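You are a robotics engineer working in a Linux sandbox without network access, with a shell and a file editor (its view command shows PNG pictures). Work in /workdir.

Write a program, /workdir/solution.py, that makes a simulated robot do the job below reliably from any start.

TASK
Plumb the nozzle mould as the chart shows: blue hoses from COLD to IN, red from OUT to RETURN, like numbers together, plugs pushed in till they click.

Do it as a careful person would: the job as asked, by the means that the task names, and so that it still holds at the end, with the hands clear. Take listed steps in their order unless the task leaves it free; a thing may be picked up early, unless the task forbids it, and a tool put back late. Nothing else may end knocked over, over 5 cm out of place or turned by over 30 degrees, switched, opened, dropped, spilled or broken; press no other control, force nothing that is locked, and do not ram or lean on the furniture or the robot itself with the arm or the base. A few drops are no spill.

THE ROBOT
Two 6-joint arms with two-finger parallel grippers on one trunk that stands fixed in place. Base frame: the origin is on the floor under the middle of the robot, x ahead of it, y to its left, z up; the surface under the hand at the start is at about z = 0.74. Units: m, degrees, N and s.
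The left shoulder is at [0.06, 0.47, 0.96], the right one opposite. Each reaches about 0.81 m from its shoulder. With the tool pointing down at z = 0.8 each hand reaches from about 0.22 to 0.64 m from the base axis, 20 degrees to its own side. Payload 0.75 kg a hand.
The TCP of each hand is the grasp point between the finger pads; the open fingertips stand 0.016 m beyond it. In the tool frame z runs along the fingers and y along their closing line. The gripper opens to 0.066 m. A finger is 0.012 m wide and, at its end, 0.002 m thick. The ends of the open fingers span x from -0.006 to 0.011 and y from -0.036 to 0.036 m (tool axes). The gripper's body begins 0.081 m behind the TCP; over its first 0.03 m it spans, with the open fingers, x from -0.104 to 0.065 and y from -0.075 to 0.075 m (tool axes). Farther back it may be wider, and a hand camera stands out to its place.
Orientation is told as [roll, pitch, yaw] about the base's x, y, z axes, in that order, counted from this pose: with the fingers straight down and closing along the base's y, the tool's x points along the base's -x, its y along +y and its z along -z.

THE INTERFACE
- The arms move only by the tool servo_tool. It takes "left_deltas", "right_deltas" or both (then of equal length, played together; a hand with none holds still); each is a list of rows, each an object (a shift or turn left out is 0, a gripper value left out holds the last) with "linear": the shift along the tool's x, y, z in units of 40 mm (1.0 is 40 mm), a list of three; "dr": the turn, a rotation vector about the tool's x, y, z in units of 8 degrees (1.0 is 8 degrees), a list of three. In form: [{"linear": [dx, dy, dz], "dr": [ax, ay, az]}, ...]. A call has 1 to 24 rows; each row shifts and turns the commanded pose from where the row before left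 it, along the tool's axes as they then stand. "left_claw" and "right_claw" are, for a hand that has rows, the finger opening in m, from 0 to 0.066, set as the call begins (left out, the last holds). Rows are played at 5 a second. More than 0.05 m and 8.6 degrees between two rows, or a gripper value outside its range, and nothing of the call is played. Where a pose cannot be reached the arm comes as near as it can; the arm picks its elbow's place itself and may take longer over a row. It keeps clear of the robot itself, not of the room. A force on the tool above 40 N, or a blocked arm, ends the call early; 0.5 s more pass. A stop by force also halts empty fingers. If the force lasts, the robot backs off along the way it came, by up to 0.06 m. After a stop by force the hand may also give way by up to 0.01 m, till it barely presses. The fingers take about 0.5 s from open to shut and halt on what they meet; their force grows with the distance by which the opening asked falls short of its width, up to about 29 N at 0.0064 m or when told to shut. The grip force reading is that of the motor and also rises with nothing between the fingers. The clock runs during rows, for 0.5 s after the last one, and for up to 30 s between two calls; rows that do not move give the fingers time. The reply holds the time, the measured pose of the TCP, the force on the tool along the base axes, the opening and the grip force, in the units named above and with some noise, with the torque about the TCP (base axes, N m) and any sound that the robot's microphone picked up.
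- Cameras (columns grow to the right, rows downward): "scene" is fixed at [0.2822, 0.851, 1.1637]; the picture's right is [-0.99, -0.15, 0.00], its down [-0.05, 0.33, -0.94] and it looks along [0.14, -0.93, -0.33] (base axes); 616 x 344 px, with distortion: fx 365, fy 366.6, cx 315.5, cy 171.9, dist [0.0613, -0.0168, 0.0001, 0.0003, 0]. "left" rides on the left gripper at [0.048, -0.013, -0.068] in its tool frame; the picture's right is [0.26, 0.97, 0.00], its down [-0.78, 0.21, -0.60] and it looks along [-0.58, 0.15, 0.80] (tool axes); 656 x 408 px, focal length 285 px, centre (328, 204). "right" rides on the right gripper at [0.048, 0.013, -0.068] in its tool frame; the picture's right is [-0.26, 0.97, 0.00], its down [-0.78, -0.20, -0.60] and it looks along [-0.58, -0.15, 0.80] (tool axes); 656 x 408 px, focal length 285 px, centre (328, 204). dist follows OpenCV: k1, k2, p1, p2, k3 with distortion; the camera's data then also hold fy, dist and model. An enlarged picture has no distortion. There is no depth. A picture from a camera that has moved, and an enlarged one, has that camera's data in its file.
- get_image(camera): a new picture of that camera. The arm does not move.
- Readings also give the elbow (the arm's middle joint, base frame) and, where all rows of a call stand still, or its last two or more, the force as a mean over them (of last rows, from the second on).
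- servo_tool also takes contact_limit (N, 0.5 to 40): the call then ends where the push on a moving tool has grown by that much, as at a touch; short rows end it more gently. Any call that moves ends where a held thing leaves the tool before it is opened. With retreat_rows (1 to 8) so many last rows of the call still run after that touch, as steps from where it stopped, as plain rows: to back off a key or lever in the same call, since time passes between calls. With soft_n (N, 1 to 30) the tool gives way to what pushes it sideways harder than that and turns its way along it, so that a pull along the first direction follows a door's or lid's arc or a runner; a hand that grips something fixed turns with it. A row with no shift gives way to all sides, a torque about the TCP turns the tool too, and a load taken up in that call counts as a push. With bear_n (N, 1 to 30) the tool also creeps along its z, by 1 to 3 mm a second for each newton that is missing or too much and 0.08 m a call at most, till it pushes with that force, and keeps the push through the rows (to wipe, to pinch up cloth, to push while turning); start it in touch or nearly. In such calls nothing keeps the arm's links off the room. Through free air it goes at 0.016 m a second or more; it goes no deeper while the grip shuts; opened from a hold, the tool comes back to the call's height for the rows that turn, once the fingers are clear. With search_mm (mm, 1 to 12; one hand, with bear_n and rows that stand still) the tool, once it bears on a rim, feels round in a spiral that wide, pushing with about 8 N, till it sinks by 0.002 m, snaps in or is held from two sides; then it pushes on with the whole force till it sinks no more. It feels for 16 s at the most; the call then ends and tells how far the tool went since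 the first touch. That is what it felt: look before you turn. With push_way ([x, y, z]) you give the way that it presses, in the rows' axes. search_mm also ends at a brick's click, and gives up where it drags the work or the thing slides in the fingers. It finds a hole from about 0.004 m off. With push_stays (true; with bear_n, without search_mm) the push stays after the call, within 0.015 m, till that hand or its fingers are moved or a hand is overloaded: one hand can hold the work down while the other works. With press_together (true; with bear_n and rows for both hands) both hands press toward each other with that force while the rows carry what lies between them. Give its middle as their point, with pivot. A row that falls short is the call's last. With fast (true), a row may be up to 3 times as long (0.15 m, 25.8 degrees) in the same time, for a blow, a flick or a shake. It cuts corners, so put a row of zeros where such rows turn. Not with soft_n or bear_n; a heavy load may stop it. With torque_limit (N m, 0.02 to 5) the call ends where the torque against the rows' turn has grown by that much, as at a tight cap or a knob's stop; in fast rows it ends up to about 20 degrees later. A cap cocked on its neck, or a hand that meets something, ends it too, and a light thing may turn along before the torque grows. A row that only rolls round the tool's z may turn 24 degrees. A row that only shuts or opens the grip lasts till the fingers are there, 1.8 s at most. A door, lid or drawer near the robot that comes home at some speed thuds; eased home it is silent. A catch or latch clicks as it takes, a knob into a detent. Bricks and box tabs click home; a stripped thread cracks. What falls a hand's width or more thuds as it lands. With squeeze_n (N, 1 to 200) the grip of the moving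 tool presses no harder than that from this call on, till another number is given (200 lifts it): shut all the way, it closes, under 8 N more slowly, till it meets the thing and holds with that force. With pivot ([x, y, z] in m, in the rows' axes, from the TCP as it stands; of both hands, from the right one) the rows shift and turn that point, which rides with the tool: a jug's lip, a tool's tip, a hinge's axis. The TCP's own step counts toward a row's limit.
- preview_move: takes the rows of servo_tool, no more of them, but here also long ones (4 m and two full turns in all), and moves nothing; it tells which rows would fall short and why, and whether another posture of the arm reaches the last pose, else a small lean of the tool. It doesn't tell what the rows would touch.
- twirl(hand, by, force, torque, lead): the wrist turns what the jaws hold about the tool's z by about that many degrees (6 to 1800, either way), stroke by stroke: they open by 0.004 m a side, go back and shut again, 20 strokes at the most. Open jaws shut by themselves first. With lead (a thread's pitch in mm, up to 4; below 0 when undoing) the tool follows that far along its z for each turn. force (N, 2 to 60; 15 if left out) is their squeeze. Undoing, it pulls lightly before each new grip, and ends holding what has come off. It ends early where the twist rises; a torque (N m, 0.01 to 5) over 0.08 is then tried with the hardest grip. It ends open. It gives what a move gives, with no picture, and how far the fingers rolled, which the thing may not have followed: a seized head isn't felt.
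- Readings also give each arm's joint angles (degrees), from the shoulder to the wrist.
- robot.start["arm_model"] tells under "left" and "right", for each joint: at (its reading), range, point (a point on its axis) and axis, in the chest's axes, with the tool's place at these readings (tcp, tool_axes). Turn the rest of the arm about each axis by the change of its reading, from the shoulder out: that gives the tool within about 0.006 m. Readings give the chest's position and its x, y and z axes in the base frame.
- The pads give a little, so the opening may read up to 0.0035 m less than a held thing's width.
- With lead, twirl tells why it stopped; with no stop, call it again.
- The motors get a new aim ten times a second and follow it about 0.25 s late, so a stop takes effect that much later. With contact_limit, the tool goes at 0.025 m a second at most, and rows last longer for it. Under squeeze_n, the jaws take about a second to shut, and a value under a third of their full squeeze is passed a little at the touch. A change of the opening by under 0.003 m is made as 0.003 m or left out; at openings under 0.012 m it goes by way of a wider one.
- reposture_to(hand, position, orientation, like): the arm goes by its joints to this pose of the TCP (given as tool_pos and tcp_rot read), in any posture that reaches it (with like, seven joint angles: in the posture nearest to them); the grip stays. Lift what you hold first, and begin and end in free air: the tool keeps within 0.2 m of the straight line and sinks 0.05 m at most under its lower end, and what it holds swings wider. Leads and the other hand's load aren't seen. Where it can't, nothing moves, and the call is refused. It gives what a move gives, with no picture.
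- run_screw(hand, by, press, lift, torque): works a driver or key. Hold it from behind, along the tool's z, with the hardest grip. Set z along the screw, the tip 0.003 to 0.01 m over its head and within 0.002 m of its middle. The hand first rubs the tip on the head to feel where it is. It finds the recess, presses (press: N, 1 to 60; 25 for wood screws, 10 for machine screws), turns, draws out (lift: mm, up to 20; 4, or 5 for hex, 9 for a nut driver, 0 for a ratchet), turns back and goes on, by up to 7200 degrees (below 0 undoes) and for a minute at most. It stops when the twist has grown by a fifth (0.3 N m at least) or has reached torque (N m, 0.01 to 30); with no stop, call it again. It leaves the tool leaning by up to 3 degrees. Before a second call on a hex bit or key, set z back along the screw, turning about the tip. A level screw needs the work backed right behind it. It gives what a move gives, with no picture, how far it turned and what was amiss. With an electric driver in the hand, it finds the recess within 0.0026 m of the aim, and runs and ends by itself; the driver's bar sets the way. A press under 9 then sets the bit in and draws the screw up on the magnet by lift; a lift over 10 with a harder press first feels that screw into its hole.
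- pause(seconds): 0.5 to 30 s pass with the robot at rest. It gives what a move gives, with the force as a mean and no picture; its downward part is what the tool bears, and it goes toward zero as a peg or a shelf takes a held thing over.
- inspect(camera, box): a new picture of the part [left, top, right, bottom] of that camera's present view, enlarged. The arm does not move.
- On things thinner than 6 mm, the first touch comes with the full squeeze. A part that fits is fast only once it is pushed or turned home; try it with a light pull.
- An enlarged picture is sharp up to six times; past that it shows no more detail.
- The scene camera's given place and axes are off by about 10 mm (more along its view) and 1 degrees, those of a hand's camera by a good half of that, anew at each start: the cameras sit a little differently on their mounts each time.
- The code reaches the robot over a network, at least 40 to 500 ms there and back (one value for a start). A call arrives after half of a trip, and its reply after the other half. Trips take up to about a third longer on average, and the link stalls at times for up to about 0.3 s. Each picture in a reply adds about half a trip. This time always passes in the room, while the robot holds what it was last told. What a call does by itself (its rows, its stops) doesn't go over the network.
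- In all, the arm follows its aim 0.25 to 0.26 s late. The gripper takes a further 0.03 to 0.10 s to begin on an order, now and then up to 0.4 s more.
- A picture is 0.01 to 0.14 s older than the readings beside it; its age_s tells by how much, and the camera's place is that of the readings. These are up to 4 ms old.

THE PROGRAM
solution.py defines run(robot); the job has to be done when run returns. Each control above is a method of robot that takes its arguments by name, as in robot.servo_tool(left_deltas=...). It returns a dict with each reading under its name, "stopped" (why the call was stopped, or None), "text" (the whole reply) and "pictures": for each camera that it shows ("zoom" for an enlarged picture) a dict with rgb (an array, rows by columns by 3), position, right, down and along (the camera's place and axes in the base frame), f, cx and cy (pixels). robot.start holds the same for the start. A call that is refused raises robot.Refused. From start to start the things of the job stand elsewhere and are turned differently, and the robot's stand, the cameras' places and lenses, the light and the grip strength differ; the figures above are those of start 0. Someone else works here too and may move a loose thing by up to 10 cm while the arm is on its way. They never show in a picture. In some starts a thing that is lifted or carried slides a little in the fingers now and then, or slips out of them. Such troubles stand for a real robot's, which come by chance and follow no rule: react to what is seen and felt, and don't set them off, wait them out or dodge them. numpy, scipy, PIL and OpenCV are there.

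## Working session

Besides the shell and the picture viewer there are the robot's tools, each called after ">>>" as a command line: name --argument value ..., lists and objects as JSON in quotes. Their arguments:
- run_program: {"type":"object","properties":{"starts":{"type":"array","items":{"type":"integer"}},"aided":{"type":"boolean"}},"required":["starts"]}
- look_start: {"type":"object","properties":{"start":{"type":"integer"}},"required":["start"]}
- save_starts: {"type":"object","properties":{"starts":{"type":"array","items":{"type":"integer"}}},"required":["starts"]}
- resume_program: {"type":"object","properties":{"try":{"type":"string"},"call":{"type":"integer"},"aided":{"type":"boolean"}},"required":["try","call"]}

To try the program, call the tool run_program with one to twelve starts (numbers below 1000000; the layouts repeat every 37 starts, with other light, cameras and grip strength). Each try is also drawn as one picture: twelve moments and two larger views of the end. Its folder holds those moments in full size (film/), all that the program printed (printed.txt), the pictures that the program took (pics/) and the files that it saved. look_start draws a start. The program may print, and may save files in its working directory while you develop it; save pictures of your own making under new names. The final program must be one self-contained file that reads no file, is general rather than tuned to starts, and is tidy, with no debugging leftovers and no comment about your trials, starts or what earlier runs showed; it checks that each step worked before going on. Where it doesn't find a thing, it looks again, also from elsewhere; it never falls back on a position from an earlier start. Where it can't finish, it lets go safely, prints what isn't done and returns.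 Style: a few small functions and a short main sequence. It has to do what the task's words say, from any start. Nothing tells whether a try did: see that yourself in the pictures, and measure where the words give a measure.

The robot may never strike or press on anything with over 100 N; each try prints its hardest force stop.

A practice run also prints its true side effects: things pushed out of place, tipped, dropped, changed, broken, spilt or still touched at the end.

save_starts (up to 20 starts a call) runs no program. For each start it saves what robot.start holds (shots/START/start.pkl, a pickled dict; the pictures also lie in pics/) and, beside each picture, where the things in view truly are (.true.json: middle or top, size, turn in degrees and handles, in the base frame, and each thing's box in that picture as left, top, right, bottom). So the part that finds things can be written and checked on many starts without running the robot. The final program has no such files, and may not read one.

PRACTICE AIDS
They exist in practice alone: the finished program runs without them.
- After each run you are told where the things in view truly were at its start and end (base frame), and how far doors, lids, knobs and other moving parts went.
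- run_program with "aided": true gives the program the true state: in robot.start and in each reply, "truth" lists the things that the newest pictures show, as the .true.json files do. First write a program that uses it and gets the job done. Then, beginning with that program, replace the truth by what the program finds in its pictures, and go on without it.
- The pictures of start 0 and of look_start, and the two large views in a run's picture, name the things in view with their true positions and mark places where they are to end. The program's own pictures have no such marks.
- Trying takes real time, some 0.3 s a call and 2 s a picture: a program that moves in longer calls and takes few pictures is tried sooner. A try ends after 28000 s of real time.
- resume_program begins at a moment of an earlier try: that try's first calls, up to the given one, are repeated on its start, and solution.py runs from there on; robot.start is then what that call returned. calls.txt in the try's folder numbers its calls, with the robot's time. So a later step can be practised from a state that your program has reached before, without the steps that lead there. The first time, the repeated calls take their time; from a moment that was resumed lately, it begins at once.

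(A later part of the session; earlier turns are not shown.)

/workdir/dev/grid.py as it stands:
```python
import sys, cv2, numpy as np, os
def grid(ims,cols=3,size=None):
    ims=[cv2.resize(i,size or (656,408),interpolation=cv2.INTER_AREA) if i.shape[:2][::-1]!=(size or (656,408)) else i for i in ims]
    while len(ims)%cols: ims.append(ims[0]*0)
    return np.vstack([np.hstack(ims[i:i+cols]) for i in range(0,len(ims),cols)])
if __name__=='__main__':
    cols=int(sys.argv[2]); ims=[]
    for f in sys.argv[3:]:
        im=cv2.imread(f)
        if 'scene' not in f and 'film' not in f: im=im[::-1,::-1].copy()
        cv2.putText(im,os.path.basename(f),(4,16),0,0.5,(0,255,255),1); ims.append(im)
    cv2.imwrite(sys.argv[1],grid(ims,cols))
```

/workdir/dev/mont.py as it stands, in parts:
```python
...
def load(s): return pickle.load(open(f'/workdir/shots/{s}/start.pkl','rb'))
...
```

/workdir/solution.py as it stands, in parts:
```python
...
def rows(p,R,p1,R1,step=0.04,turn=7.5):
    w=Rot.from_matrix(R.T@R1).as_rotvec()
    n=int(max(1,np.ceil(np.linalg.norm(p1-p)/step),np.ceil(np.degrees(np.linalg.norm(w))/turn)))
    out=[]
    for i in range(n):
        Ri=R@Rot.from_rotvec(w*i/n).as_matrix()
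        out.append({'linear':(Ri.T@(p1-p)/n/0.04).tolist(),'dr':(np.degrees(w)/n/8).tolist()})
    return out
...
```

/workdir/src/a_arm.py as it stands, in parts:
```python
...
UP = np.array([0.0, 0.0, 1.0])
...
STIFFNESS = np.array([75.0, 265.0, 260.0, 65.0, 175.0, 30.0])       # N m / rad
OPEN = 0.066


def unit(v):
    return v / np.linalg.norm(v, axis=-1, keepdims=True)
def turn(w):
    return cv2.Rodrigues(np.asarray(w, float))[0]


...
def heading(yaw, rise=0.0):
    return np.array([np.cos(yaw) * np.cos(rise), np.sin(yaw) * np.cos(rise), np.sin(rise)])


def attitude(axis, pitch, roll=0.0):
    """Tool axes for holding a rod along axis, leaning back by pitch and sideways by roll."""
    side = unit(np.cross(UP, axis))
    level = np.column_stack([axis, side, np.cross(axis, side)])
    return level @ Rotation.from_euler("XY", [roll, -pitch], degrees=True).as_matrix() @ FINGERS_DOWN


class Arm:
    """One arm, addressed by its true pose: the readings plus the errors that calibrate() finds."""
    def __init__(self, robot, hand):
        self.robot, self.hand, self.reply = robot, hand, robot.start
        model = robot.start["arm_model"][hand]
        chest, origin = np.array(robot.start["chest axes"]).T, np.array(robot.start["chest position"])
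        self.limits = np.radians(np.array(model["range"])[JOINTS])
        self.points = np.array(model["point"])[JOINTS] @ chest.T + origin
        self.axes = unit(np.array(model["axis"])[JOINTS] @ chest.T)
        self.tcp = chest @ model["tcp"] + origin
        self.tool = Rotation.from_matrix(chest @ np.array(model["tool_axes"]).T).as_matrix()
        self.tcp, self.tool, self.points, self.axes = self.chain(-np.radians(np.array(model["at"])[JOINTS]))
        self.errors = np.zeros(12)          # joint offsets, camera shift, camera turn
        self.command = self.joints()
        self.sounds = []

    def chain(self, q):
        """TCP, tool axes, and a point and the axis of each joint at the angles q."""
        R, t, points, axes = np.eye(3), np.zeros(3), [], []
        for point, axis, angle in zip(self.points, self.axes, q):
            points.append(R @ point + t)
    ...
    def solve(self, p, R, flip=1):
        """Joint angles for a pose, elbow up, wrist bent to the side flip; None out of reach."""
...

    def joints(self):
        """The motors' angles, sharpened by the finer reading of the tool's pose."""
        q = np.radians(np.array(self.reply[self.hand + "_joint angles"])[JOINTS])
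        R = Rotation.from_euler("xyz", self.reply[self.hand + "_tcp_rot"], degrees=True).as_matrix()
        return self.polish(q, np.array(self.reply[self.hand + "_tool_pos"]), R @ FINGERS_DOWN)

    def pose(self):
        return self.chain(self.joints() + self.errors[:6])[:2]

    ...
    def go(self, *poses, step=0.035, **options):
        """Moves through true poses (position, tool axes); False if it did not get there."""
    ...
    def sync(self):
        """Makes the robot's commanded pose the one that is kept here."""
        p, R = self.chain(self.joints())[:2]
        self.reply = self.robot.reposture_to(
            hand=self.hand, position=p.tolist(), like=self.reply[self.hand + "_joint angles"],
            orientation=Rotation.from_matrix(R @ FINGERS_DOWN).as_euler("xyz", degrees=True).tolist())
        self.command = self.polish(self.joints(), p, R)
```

View /workdir/view/a.png

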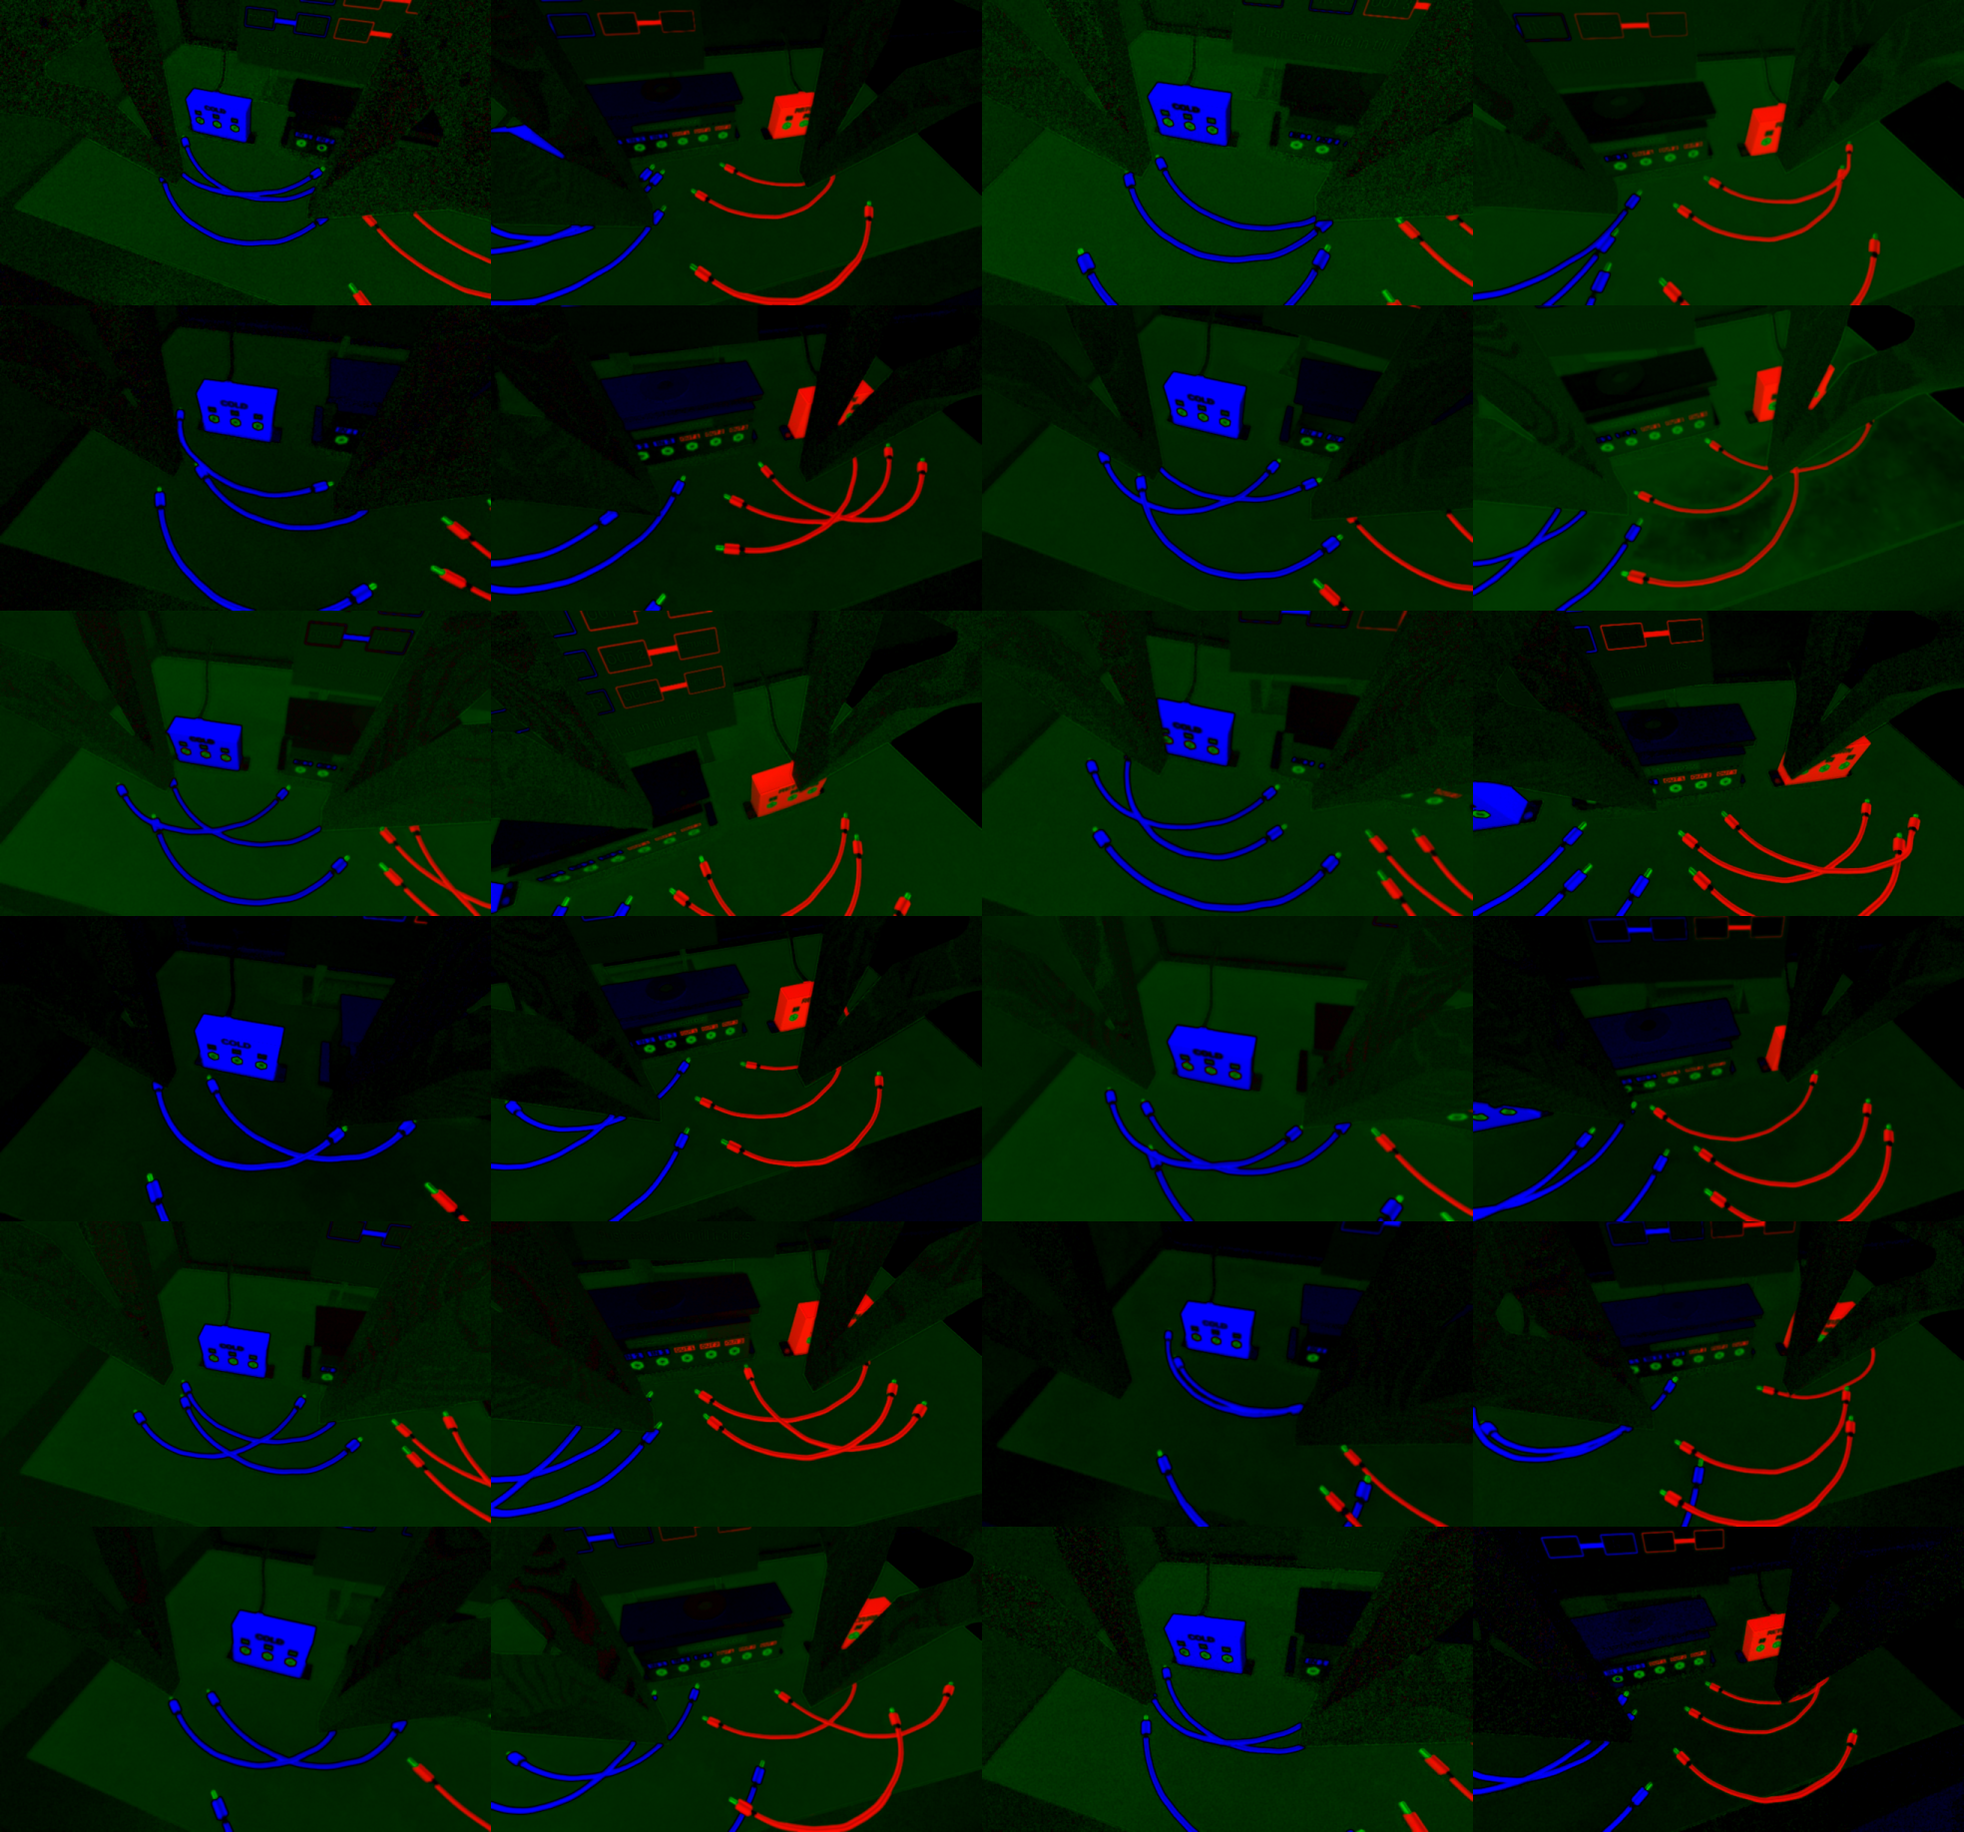

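```bash
cd /workdir; cat > dev/t2.py <<'E'
import sys,pickle,types,time
exec(open('src/a_arm.py').read())
np.set_printoptions(precision=3,suppress=True,linewidth=200)
st=pickle.load(open(f'shots/0/start.pkl','rb')); rb=types.SimpleNamespace(start=st)
a=Arm(rb,'left'); print(np.degrees(a.limits).T, a.points,a.axes,a.tcp,a.tool,sep='\n')
for nm,P in (('COLD',[.52,.255,.8]),('IN',[.52,0,.8]),('farIN',[.58,-.16,.8]),('plugL',[.3,.4,.76]),('plugR',[.5,-.1,.76]),('park',[.36,.5,1.08]),('over',[.3,.12,1.02]),('over',[.3,.32,1.02])):
  for yaw in (0,):
    for pitch in (0,10,20,30,40):
        q=a.solve(np.array(P),attitude(heading(np.radians(yaw)),pitch)); print(nm,yaw,pitch,None if q is None else np.degrees(q).round())
L=pickle.load(open('runs/007_start0/log.pkl','rb'))
for i in (2,3): print({k:v for k,v in L[i]['pic'].items() if k!='rgb'},L[i]['pic']['rgb'].shape)
for s in range(6):
  st=pickle.load(open(f'shots/{s}/start.pkl','rb')); rb=types.SimpleNamespace(start=st)
  for h in ('left','right'):
    a=Arm(rb,h); p,R=a.pose(); pic=st['pictures'][h]; print(s,h,R.T@(pic['position']-p),R.T@pic['along'],R.T@pic['right'],pic['f'])
E
python3 dev/t2.py; ls runs/007_start0/pics | head; cat runs/007_start0/calls.txt | head -12 | cut -c1-200
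```

```text
[[-175. -104.    2. -175. -105. -175.]
 [ 175.   70.  178.  175.  126.  175.]]
[[0.06  0.47  0.912]
 [0.06  0.47  0.96 ]
 [0.12  0.47  1.26 ]
 [0.12  0.47  1.46 ]
 [0.12  0.47  1.56 ]
 [0.12  0.47  1.665]]
[[ 0.  0. -1.]
 [ 0.  1.  0.]
 [ 0.  1.  0.]
 [-0.  0. -1.]
 [ 0.  1. -0.]
 [-0. -0. -1.]]
[0.12 0.47 1.76]
[[ 1.     0.001 -0.001]
 [-0.001  1.     0.   ]
 [ 0.001 -0.     1.   ]]
COLD 0 0 [25. 42. 77.  0. 61. 25.]
COLD 0 10 [27. 37. 87. -6. 47. 31.]
COLD 0 20 [ 29.  33.  96. -17.  34.  41.]
COLD 0 30 [ 31.  31. 104. -40.  24.  64.]
COLD 0 40 [ 33.  31. 110. -79.  21. 105.]
IN 0 0 None
IN 0 10 None
IN 0 20 None
IN 0 30 [ 53.  65.  36. -27.  62.  62.]
IN 0 40 [ 55.  61.  48. -41.  53.  75.]
farIN 0 0 None
farIN 0 10 None
farIN 0 20 None
farIN 0 30 None
farIN 0 40 None
plugL 0 0 [ 16.  14. 142.   0.  23.  16.]
plugL 0 10 [ 19.  12. 149. -19.  10.  37.]
plugL 0 20 [  22.   12.  155. -130.   10.  151.]
plugL 0 30 [  27.   16.  161. -151.   27.  177.]
plugL 0 40 [  32.   24.  165. -152.   47. -174.]
plugR 0 0 None
plugR 0 10 None
plugR 0 20 None
plugR 0 30 None
plugR 0 40 None
park 0 0 [ -6. -11.  98.  -0.  93.  -6.]
park 0 10 [ -6. -17. 105.   1.  82.  -7.]
park 0 20 [ -7. -24. 112.   3.  72.  -8.]
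park 0 30 [ -9. -30. 119.   5.  61. -10.]
park 0 40 [-10. -35. 127.   8.  50. -13.]
over 0 0 [56. 13. 81.  0. 86. 55.]
over 0 10 [60.  9. 86. -9. 79. 61.]
over 0 20 [ 64.   6.  92. -19.  73.  68.]
over 0 30 [ 68.   5.  97. -30.  69.  77.]
over 0 40 [ 72.   4. 102. -42.  67.  87.]
over 0 0 [ 32. -14. 113.   0.  81.  32.]
over 0 10 [ 36. -19. 118.  -6.  73.  37.]
over 0 20 [ 41. -24. 124. -14.  66.  45.]
over 0 30 [ 47. -28. 130. -25.  60.  56.]
over 0 40 [ 53. -31. 135. -39.  56.  70.]
{'position': array([0.355, 0.274, 0.807]), 'right': array([-0.82 ,  0.568, -0.062]), 'down': array([0.271, 0.482, 0.833]), 'along': array([ 0.504,  0.667, -0.55 ]), 'f': 284.6, 'cx': 328.0, 'cy': 204.0, 'age_s': 0.029} (408, 656, 3)
{'position': array([0.355, 0.274, 0.807]), 'right': array([-0.82 ,  0.568, -0.062]), 'down': array([0.271, 0.482, 0.833]), 'along': array([ 0.504,  0.666, -0.55 ]), 'f': 580.6, 'cx': 328.0, 'cy': 293.8, 'age_s': 0.024} (408, 656, 3)
0 left [ 0.048 -0.013 -0.069] [-0.578  0.154  0.802] [ 0.257  0.967 -0.   ] 284.6
0 right [ 0.048  0.013 -0.067] [-0.578 -0.152  0.802] [-0.255  0.967 -0.   ] 284.6
1 left [ 0.047 -0.013 -0.069] [-0.578  0.152  0.802] [0.255 0.967 0.001] 284.6
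1 right [ 0.046  0.012 -0.068] [-0.577 -0.154  0.802] [-0.256  0.967  0.001] 284.6
2 left [ 0.047 -0.012 -0.069] [-0.576  0.155  0.803] [ 0.256  0.967 -0.003] 284.6
2 right [ 0.047  0.013 -0.068] [-0.576 -0.15   0.803] [-0.255  0.967 -0.002] 284.6
3 left [ 0.047 -0.013 -0.069] [-0.576  0.15   0.804] [0.255 0.967 0.002] 284.6
3 right [ 0.047  0.012 -0.067] [-0.577 -0.154  0.802] [-0.257  0.967  0.001] 284.6
4 left [ 0.048 -0.013 -0.069] [-0.577  0.154  0.802] [ 0.257  0.966 -0.   ] 284.6
4 right [ 0.048  0.013 -0.068] [-0.577 -0.15   0.803] [-0.254  0.967 -0.002] 284.6
5 left [ 0.048 -0.012 -0.069] [-0.578  0.152  0.801] [0.257 0.967 0.002] 284.6
5 right [ 0.047  0.013 -0.068] [-0.578 -0.153  0.802] [-0.255  0.967  0.001] 284.6
000_left.json
000_left.png
000_right.json
000_right.png
000_scene.json
000_scene.png
007_left.json
007_left.png
013_left.json
013_left.png
1 2.5 s servo_tool
2 3.8 s servo_tool
3 4.9 s servo_tool
4 6.0 s servo_tool
5 7.0 s servo_tool
6 7.4 s get_image
7 9.2 s servo_tool
8 10.3 s servo_tool
9 11.4 s servo_tool
10 12.5 s servo_tool
11 12.9 s get_image
12 14.4 s servo_tool
```

```bash
cd /workdir; cat > dev/footer.py <<'E'


# ---- development harness ----
import pickle as _pk, time as _tm, traceback as _tb
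np.set_printoptions(precision=4, suppress=True, linewidth=200)
class _Rec:
    def __init__(s, robot):
        s.r, s.start, s.Refused = robot, robot.start, robot.Refused
        s.log = [('start', {}, s.pack(robot.start))]
    def pack(s, r):
        r = {k: v for k, v in r.items() if k != 'text' or r.get('stopped') or 'short' in v}
        r['pictures'] = {k: {**p, 'rgb': cv2.imencode('.png', p['rgb'], [cv2.IMWRITE_PNG_COMPRESSION, 1])[1]} for k, p in (r.get('pictures') or {}).items()}
        return r
    def __getattr__(s, name):
        def call(**k):
            try: r = getattr(s.r, name)(**k)
            except s.Refused as e:
                s.log.append((name, k, str(e))); print('REFUSED', name, str(e)[:200]); raise
            s.log.append((name, k, s.pack(r)))
            return r
        return call
    def note(s, tag, value): s.log.append(('note', tag, value))
_run = run
def run(robot):
    global REC
    REC = _Rec(robot); t = _tm.time(); c = _tm.process_time()
    try: _run(REC)
    except Exception: print(_tb.format_exc()[-1500:])
    finally: _pk.dump(REC.log, open('log.pkl', 'wb'))
    print('calls', len(REC.log), 'real', round(_tm.time() - t), 'cpu', round(_tm.process_time() - c))
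E
cat > dev/sv1.py <<'E'
def look(arm, box=None):
    r = arm.robot.get_image(camera=arm.hand) if box is None else arm.robot.inspect(camera=arm.hand, box=box)
    return r
def run(robot):
    arms = [Arm(robot, h) for h in ("left", "right")]
    X = heading(0)
    for a, s in zip(arms, (1, -1)):
        a.sync()
        print(a.go((np.array([.34, .48 * s, 1.06]), attitude(X, 5))), a.pose()[0])
    for a, s in zip(arms, (1, -1)):
        for y in (.4, .25, .1):
            ok = a.go((np.array([.3, y * s, .97]), attitude(X, 10)))
            r = look(a); look(a, [178, 120, 478, 320])
            print(ok, a.pose()[0], r.get(a.hand + '_tool_pos'))
        a.go((np.array([.34, .48 * s, 1.06]), attitude(X, 5)))
    print(r.keys())
E
cat src/a_arm.py dev/sv1.py dev/footer.py > solution.py
```

```text
(no output)
```

>>> run_program --starts '[9,15]'

```text
start 9: the program ran to its end; ended at 25 s after 24 calls; force stops 0; side effects: none; picture: runs/013_start9/film.png
truly, at the start (base frame, m): blue hose middle [0.245, 0.004, 0.743]; blue hose plug middle [0.299, 0.18, 0.748], turned -45.0 degrees; blue hose plug middle [0.34, -0.145, 0.748], turned -111.0 degrees; blue hose middle [0.455, 0.15, 0.745]; blue hose plug middle [0.58, 0.29, 0.748], turned -70.0 degrees; blue hose plug middle [0.453, -0.038, 0.748], turned -152.0 degrees; blue hose middle [0.45, 0.055, 0.75]; blue hose plug middle [0.505, 0.236, 0.748], turned -46.0 degrees; blue hose plug middle [0.524, -0.115, 0.748], turned -128.0 degrees; red hose middle [0.466, -0.498, 0.745]; red hose plug middle [0.47, -0.31, 0.748], turned -30.0 degrees; red hose plug middle [0.585, -0.642, 0.748], turned -112.0 degrees; red hose middle [0.271, -0.277, 0.747]; red hose plug middle [0.313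, -0.093, 0.748], turned -41.0 degrees; red hose plug middle [0.358, -0.444, 0.748], turned -125.0 degrees; red hose middle [0.339, -0.306, 0.745]
truly, at the end (base frame, m): blue hose middle [0.245, 0.004, 0.743]; blue hose plug middle [0.299, 0.18, 0.748], turned -45.0 degrees; blue hose middle [0.455, 0.15, 0.745]; blue hose plug middle [0.58, 0.29, 0.748], turned -70.0 degrees; blue hose plug middle [0.453, -0.038, 0.748], turned -152.0 degrees; blue hose middle [0.45, 0.055, 0.75]; blue hose plug middle [0.505, 0.236, 0.748], turned -46.0 degrees; blue hose plug middle [0.524, -0.115, 0.748], turned -128.0 degrees; red hose middle [0.466, -0.498, 0.745]; red hose plug middle [0.47, -0.31, 0.748], turned -30.0 degrees; red hose plug middle [0.585, -0.642, 0.748], turned -112.0 degrees; red hose middle [0.271, -0.277, 0.747]; red hose plug middle [0.358, -0.444, 0.748], turned -125.0 degrees; red hose middle [0.339, -0.306, 0.745]; red hose plug middle [0.388, -0.125, 0.748], turned -42.0 degrees; red hose plug middle [0.421, -0.474, 0.748], turned -125.0 degrees
True [0.3419 0.4783 1.0559]
True [ 0.338  -0.4801  1.0544]
True [0.2989 0.4    0.9657] None
True [0.296  0.2533 0.9646] None
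True [0.2974 0.1047 0.9631] None
True [ 0.2986 -0.4011  0.9673] None
True [ 0.2967 -0.2542  0.9636] None
True [ 0.2984 -0.104   0.9627] None
dict_keys(['stopped', 'text', 'taken', 'pictures'])
calls 25 real 14 cpu 1

start 15: the program ran to its end; ended at 36 s after 24 calls; force stops 0; side effects: none; picture: runs/013_start15/film.png
truly, at the start (base frame, m): blue hose middle [0.344, 0.361, 0.747]; blue hose plug middle [0.402, 0.533, 0.748], turned -52.0 degrees; blue hose plug middle [0.43, 0.198, 0.748], turned -123.0 degrees; blue hose middle [0.308, 0.265, 0.749]; blue hose plug middle [0.395, 0.43, 0.748], turned -56.0 degrees; blue hose plug middle [0.357, 0.087, 0.748], turned -135.0 degrees; blue hose middle [0.371, 0.262, 0.745]; blue hose plug middle [0.43, 0.439, 0.748], turned -46.0 degrees; blue hose plug middle [0.448, 0.094, 0.748], turned -124.0 degrees; red hose middle [0.346, -0.274, 0.748]; red hose plug middle [0.448, -0.115, 0.748], turned -60.0 degrees; red hose plug middle [0.37, -0.459, 0.748], turned -143.0 degrees; red hose middle [0.277, -0.196, 0.747]; red hose plug middle [0.344, -0.026, 0.748], turned -51.0 degrees; red hose plug middle [0.358, -0.355, 0.748], turned -118.0 degrees; red hose middle [0.355, -0.212, 0.745]
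truly, at the end (base frame, m): blue hose middle [0.344, 0.361, 0.747]; blue hose plug middle [0.402, 0.533, 0.748], turned -52.0 degrees; blue hose plug middle [0.43, 0.198, 0.748], turned -123.0 degrees; blue hose middle [0.308, 0.265, 0.749]; blue hose plug middle [0.395, 0.43, 0.748], turned -56.0 degrees; blue hose plug middle [0.357, 0.087, 0.748], turned -135.0 degrees; blue hose middle [0.371, 0.262, 0.745]; blue hose plug middle [0.43, 0.439, 0.748], turned -46.0 degrees; blue hose plug middle [0.448, 0.094, 0.748], turned -124.0 degrees; red hose middle [0.346, -0.274, 0.748]; red hose plug middle [0.448, -0.115, 0.748], turned -60.0 degrees; red hose plug middle [0.37, -0.459, 0.748], turned -143.0 degrees; red hose middle [0.277, -0.196, 0.747]; red hose plug middle [0.344, -0.026, 0.748], turned -51.0 degrees; red hose plug middle [0.358, -0.355, 0.748], turned -118.0 degrees; red hose middle [0.355, -0.212, 0.745]
True [0.3394 0.4787 1.0601]
True [ 0.3394 -0.4785  1.0561]
True [0.2994 0.3988 0.9671] None
True [0.2949 0.2532 0.964 ] None
True [0.2962 0.1044 0.9626] None
True [ 0.2998 -0.3998  0.9679] None
True [ 0.295  -0.2531  0.9638] None
True [ 0.2988 -0.1031  0.9632] None
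dict_keys(['stopped', 'text', 'taken', 'pictures'])
calls 25 real 17 cpu 1
```

```bash
cd /workdir; cat > dev/lib.py <<'E'
import pickle,glob,sys,types,cv2,numpy as np,time
sys.path.insert(0,'/workdir/dev')
from grid import grid
np.set_printoptions(precision=4,suppress=True,linewidth=200)
def unpack(r):
    if isinstance(r,dict) and r.get('pictures'):
        r=dict(r); r['pictures']={k:{**p,'rgb':cv2.imdecode(p['rgb'],1)} for k,p in r['pictures'].items()}
    return r
def rundir(run,start=None):
    return sorted(glob.glob(f'/workdir/runs/{int(run):03d}_start'+('*' if start is None else str(start))))[0]
def load(run,start=None): return pickle.load(open(rundir(run,start)+'/log.pkl','rb'))
def pics(L):
    for i,(n,k,r) in enumerate(L):
        if n in('get_image','inspect'): yield i,k['camera'],list(unpack(r)['pictures'].values())[0]
def show(ims,cols=3,size=None,name='a'):
    cv2.imwrite(f'/workdir/view/{name}.png',grid(ims,cols,size))
def upright(rgb,text='',flip=True):
    im=(rgb[::-1,::-1,::-1] if flip else rgb[...,::-1]).copy(); cv2.putText(im,str(text),(4,18),0,0.6,(0,255,255),1); return im
E
python3 -c "
import sys; sys.path.insert(0,'dev'); from lib import *
show([upright(p['rgb'],i) for s in (9,15) for i,h,p in pics(load(13,s))],4,(492,306))
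L=load(13,9); print(L[1][2].keys(), L[6][2]['taken'])
"
```

```text
dict_keys(['stopped', 'time_s', 'left_tool_pos', 'left_tcp_rot', 'left_ft_force', 'left_torque', 'left_grip_width', 'left_gripper_force', 'left_joint angles', 'left_elbow', 'right_tool_pos', 'right_tcp_rot', 'right_ft_force', 'right_torque', 'right_grip_width', 'right_gripper_force', 'right_joint angles', 'right_elbow', 'chest position', 'chest axes', 'pictures']) 
```

View /workdir/view/a.png

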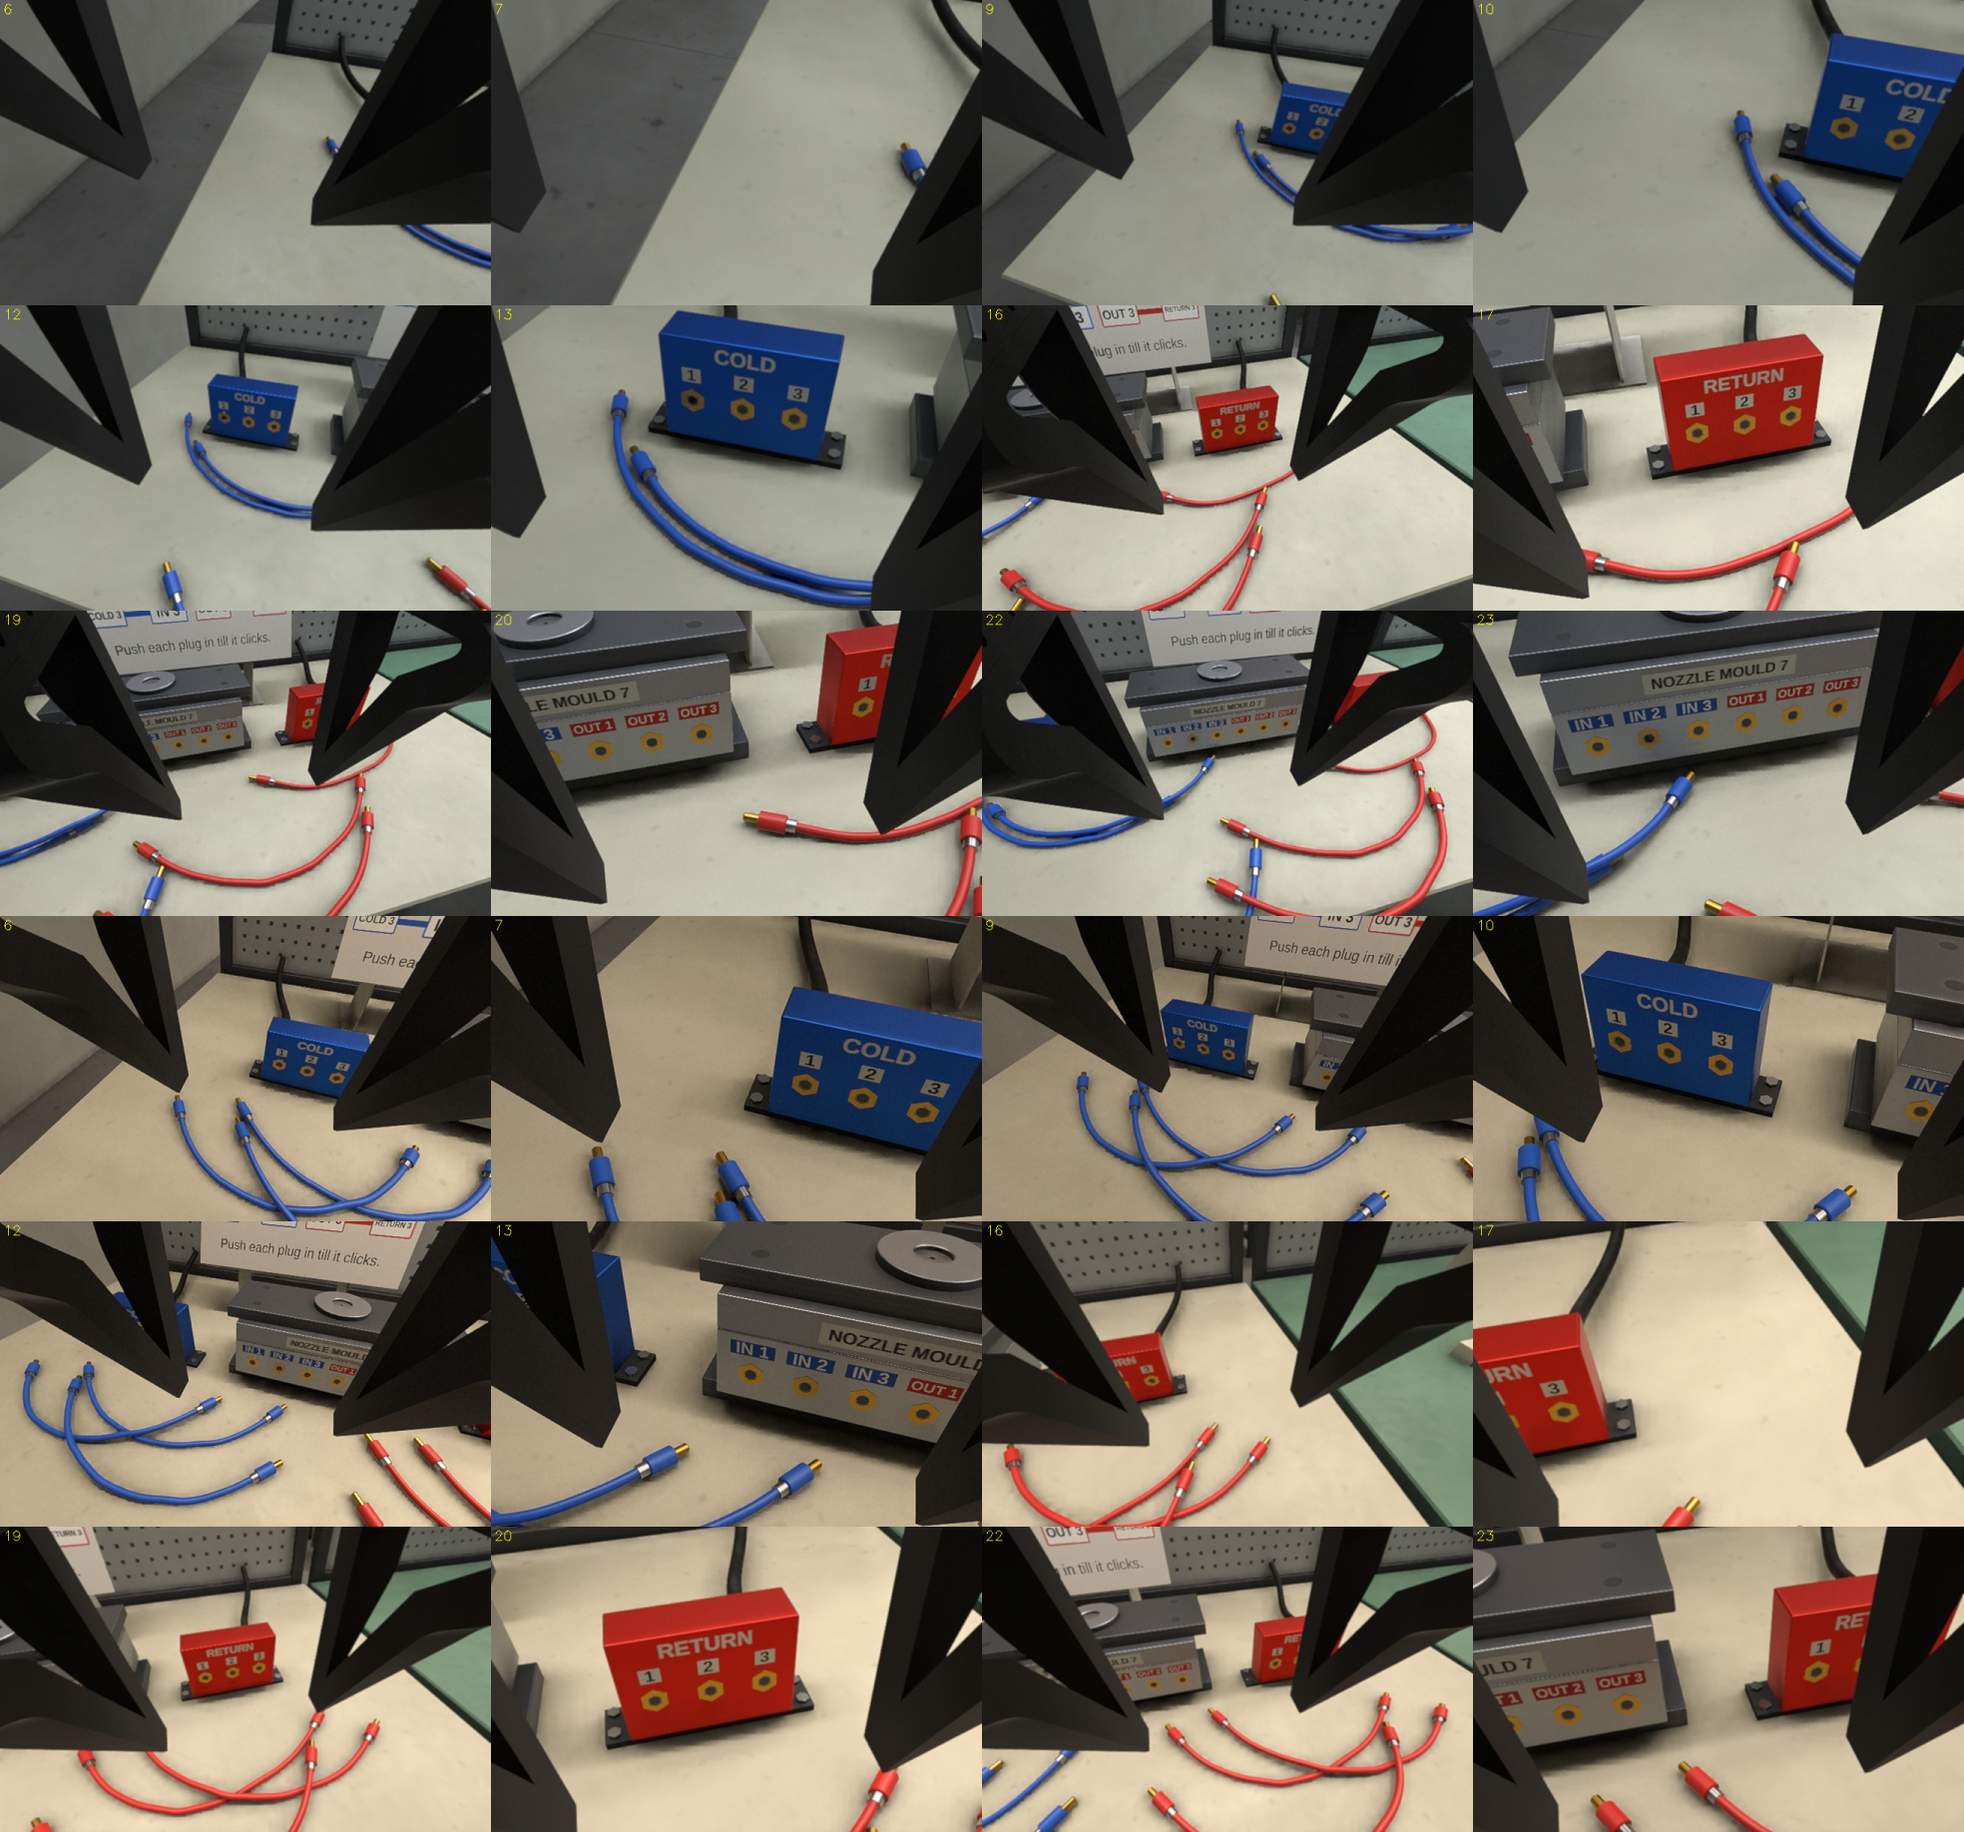

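```bash
cd /workdir; python3 - <<'E'
s=open('src/a_arm.py').read()
s=s.replace('''    def joints(self):''','''    def ease(self, p, R):
        """Degrees to spare at a pose before a joint's limit, a straight elbow or a straight wrist."""
        q = self.solve(p, R)
        if q is None:
            return -90.0
        spare = np.degrees(np.r_[q - self.limits[:, 0], self.limits[:, 1] - q, q[2], q[4]])
        return (spare - np.r_[np.zeros(12), 20, 8]).min()

    def joints(self):''')
s=s.replace('''        self.sounds = []
''','''        self.sounds = []
        self.side = np.sign(self.points[0, 1])
        pixels = robot.start["pictures"][hand]["rgb"].reshape(-1, 3)
        table = np.median(pixels[pixels.min(1) > np.percentile(pixels.min(1), 70)], axis=0)
        self.white = (table / table[0] / TABLE_COLOUR).astype(np.float32)
''')
s=s.replace('''OPEN = 0.066
''','''OPEN = 0.066
LENS, SIGHT = np.array([0.048, 0.0, -0.068]), np.array([-0.58, 0.0, 0.815])     # in the tool's axes
TABLE, TABLE_COLOUR = 0.74, np.array([1.0, 0.985, 0.935])
''')
open('src/a_arm.py','w').write(s)
E
cat > src/b_view.py <<'E'


class View:
    """A hand camera's picture, as maps of how blue, red and brassy each pixel is."""

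    def __init__(self, arm, box=None):
        robot = arm.robot
        reply = robot.get_image(camera=arm.hand) if box is None else robot.inspect(camera=arm.hand, box=box)
        picture = next(iter(reply["pictures"].values()))
        self.arm, self.q = arm, arm.joints()
        p, R = arm.chain(self.q)[:2]
        axes = Rotation.from_matrix(np.column_stack([picture[k] for k in ("right", "down", "along")]))
        self.mount = R.T @ (picture["position"] - p), R.T @ axes.as_matrix()
        self.f, self.centre = picture["f"], np.array([picture["cx"], picture["cy"]]) - 0.5
        self.size = np.array(picture["rgb"].shape[1::-1])
        r, g, b = cv2.split(cv2.GaussianBlur(picture["rgb"] / arm.white, (0, 0), 0.7))
        top = np.maximum(np.maximum(r, g), b)
        self.maps = {"blue": np.minimum(b - r, 2 * (b - g)) / (top + 25), "light": top,
                     "red": np.minimum(r - g, r - 2 * g + b) / (top + 25),
                     "brass": (np.minimum(r, g) - b) / (top + 25)}
        self.place(arm.errors)

    def place(self, errors):
        p, R = self.arm.chain(self.q + errors[:6])[:2]
        self.origin, self.axes = p + R @ (self.mount[0] + errors[6:9]), R @ turn(errors[9:]) @ self.mount[1]

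    def pixel(self, points):
        local = (points - self.origin) @ self.axes
        return local[..., :2] / np.maximum(local[..., 2:], 1e-3) * self.f + self.centre

    def point(self, pixel, height):
        """Where the line of sight through a pixel comes down to a height."""
        ray = self.axes @ np.r_[(pixel - self.centre) / self.f, 1.0]
        return self.origin + ray * (height - self.origin[2]) / min(ray[2], -1e-3)

    def sample(self, name, pixels):
        return map_coordinates(self.maps[name], [pixels[..., 1], pixels[..., 0]], order=1, cval=np.nan)

    def rings(self):
        """The middles of the whole brass rings."""
        outlines, tree = cv2.findContours(np.uint8(self.maps["brass"] > 0.2), cv2.RETR_CCOMP, cv2.CHAIN_APPROX_NONE)
        found = []
        for i, outline in enumerate(outlines):
            outer = cv2.moments(outline)
            if tree[0, i, 3] >= 0 and outer["m00"] > 4:
                inner, outer = outer, cv2.moments(outlines[tree[0, i, 3]])
                a, b = (np.array([m["m10"], m["m01"]]) / m["m00"] for m in (outer, inner))
                if inner["m00"] > 0.08 * outer["m00"] and np.linalg.norm(a - b) < 0.06 * outer["m00"] ** 0.5:
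                    found.append(a)
        return found


def look_at(arm, target, distance, yaw, pitch, roll=0):
    """Aims the hand's camera at target through the open fingers, leaning as the arm's reach requires."""
    leans = sorted(itertools.product(range(-20, 41, 10), range(-40, 41, 10)), key=lambda lean: np.hypot(*lean))
    for back, aside in leans:
        R = attitude(heading(yaw), pitch + back, roll + aside)
        p = target - R @ (LENS + distance * SIGHT)
        if p[2] > TABLE + 0.09 and arm.ease(p, R) > 8:
            return arm.go((p, R))
    return False


def park(arm):
    arm.go((np.array([0.34, 0.48 * arm.side, 1.06]), attitude(heading(0), 5)))
E
cat > src/c_station.py <<'E'


ROWS = ["COLD", "IN", "OUT", "RETURN"]                      # three sockets each, from left to right
ROW_PLACES = np.array([0.315, 0.0675, -0.0675, -0.315])     # from the middle of the mould
SPACING, SOCKET_Z = 0.045, TABLE + 0.05


class Station:
    """The rows of sockets, each with a middle and a heading, fitted together with the arms' errors."""

    def __init__(self, arms):
        self.arms, self.sightings, self.rows = arms, [], None

    def sockets(self, row):
        middle, yaw = self.rows[row, :3], self.rows[row, 3]
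        return middle + np.outer([1, 0, -1], SPACING * heading(yaw + np.pi / 2))

    def note(self, view):
        """Keeps each row that the view shows whole; the colour round a socket or of its label tells the row."""
        patch = np.array([[0, y, z] for y in np.linspace(-0.012, 0.012, 9) for z in (-0.003, 0, 0.003)])
        found = [[] for _ in ROWS]
        for pixel in view.rings():
            p = view.point(pixel, SOCKET_Z)
            for row, colour, height in (0, "blue", -0.02), (3, "red", -0.02), (1, "blue", 0.023), (2, "red", 0.023):
                if np.mean(view.sample(colour, view.pixel(p + patch + height * UP)) > 0.25) > 0.3:
                    found[row].append((p, pixel))
                    break
        for row, rings in enumerate(found):
            if len(rings) == 3:
                points, pixels = map(np.array, zip(*sorted(rings, key=lambda ring: -ring[0][1])))
                if np.allclose(np.linalg.norm(np.diff(points, axis=0), axis=1), SPACING, rtol=0.25):
                    self.sightings.append((view, row, pixels))

    def calibrate(self):
        """Fits rows, joint offsets and camera mounts to all sightings; gives the usual miss in radians."""
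        def unpack(x):
            self.rows = np.column_stack([x[24:27] + np.outer(ROW_PLACES, heading(x[27] + np.pi / 2)), np.full(4, x[27])])
            self.rows += x[28:].reshape(3, 4)[[0, 1, 1, 2]]
            for arm, errors in zip(self.arms, x[:24].reshape(2, 12)):
                arm.errors = errors.copy()
            for view in {view for view, _, _ in self.sightings}:
                view.place(view.arm.errors)

        def misses(x):
            unpack(x)
            return np.ravel([(view.pixel(self.sockets(row)) - pixels) / view.f for view, row, pixels in self.sightings])

        middles = [view.point(pixels[1], SOCKET_Z) - [0, ROW_PLACES[row], 0] for view, row, pixels in self.sightings]
        guess = np.r_[np.zeros(24), np.median(middles, axis=0), np.zeros(13)]
        spread = np.r_[([0.025] * 6 + [0.007] * 3 + [0.012] * 3) * 2, 0.1, 0.1, 0.002, 0.2, [0.01, 0.01, 0.0003, 0.03] * 3]
        x = fit(lambda x: misses(x) / 0.002, guess, spread)
        return np.median(np.abs(misses(x)))

    def survey(self):
        """Finds the rows from afar, then has each arm view its own two from several sides."""
        for arm in self.arms:
            for y in 0.25, 0.1, 0.4:
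                if not any(view.arm is arm for view, _, _ in self.sightings):
                    arm.go((np.array([0.3, y * arm.side, 0.97]), attitude(heading(0), 10)))
                    self.note(View(arm, [178, 120, 478, 320]))
            if self.sightings:
                self.calibrate()
                for row in (1, 0) if arm.side > 0 else (2, 3):
                    for distance, yaw, pitch, roll in TOUR:
                        if look_at(arm, self.rows[row, :3], distance, self.rows[row, 3] + np.radians(yaw), pitch, roll):
                            self.note(View(arm, [178, 110, 478, 298]))
                    self.calibrate()
            park(arm)


TOUR = [(0.3, 0, 0, 0), (0.24, 35, 10, 25), (0.22, 0, 25, 0), (0.24, -35, 10, -25), (0.3, 0, 30, 30), (0.3, 0, 30, -30)]


def fit(misses, guess, spread, start=None, rounds=6):
    """Robust least squares: makes misses(x), given in units of their usual size, small near guess."""
    x = np.array(guess if start is None else start, float)
    for i in range(rounds):
        r = misses(x)
        J = np.array([misses(x + 1e-4 * step) - r for step in np.diag(spread)]).T / 1e-4
        weights = 1 / (1 + (r / max(1.5, 3 * np.median(np.abs(r)))) ** 2)
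        x -= spread * np.linalg.solve(J.T * weights @ J + np.eye(len(x)), J.T @ (weights * r) + (x - guess) / spread)
    return x
E
cat > dev/sv2.py <<'E'
def run(robot):
    arms = [Arm(robot, h) for h in ("left", "right")]
    for a in arms: a.sync()
    for a in arms: park(a)
    S = Station(arms); S.survey()
    print(len(S.sightings), round(S.calibrate()*1000,2), S.rows[1])
    REC.note('cal',(S.rows,[a.errors for a in arms]))
    for a in arms:
        mid=(S.rows[1,:3]+S.rows[2,:3])/2; yaw=S.rows[1,3]
        for y in (-0.02,0.14,0.3,0.46):
            if look_at(a, mid+y*a.side*heading(yaw+np.pi/2)-0.16*heading(yaw)-0.045*UP, 0.36, yaw, -15): View(a)
        park(a)
E
cat src/a_arm.py src/b_view.py src/c_station.py dev/sv2.py dev/footer.py > solution.py
cat >> dev/lib.py <<'E'
def source(parts='abcdef'):
    return ''.join(open(f).read() for f in sorted(glob.glob('/workdir/src/*.py')) if f.split('/')[-1][0] in parts)
class Fake:
    "serves one logged picture at a time"
    def __init__(s,L): s.L=L; s.start=unpack(L[0][2]); s.i=0
    def get_image(s,**k): return unpack(s.L[s.i][2])
    inspect=get_image
def view_at(View,arms,i):
    rb=arms[0].robot; L=rb.L; a=arms[L[i][1]['camera']=='right']
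    a.reply=next(r for n,k,r in L[i::-1] if isinstance(r,dict) and 'left_tool_pos' in r); rb.i=i
    v=View(a); v.i=i; v.rgb=list(rb.get_image()['pictures'].values())[0]['rgb']; return v
E
cat > dev/t3.py <<'E'
from lib import *
exec(source())
for s in (9,15):
    L=load(13,s); rb=Fake(L); arms=[Arm(rb,h) for h in('left','right')]; S=Station(arms); print(arms[0].white,arms[1].white)
    for i,(n,k,r) in enumerate(L):
        if n in('inspect','get_image'):
            v=view_at(View,arms,i); m=len(S.sightings); S.note(v); print(i,len(v.rings()),[x[1] for x in S.sightings[m:]],end='; ')
    t=time.time(); print(S.calibrate(),S.rows,time.time()-t)
E
cd dev; python3 t3.py
```

```text
[1.     1.0215 0.9903] [1.     0.9997 0.9604]
6 0 []; 7 0 []; 9 2 []; 10 2 []; 12 2 []; 13 3 [0]; 16 3 [3]; 17 3 [3]; 19 4 [2]; 20 4 [2]; 22 6 [2]; 23 6 [1, 2]; 0.0004092159385003033 [[ 0.5432  0.1594  0.79    0.0007]
 [ 0.5508 -0.0896  0.79    0.0037]
 [ 0.5516 -0.2246  0.79    0.0037]
 [ 0.5502 -0.4723  0.7899  0.0115]] 0.23353934288024902
[1.     0.924  0.8292] [1.     0.9391 0.8396]
6 3 [0]; 7 3 [0]; 9 3 []; 10 4 [0]; 12 4 []; 13 4 [1]; 16 0 []; 17 1 []; 19 0 []; 20 3 [3]; 22 2 []; 23 3 []; 0.00016412456227076746 [[ 0.5001  0.3479  0.79   -0.0094]
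 [ 0.4982  0.1006  0.79   -0.0095]
 [ 0.4969 -0.0344  0.79   -0.0095]
 [ 0.4955 -0.2798  0.79   -0.0142]] 0.16902470588684082
```

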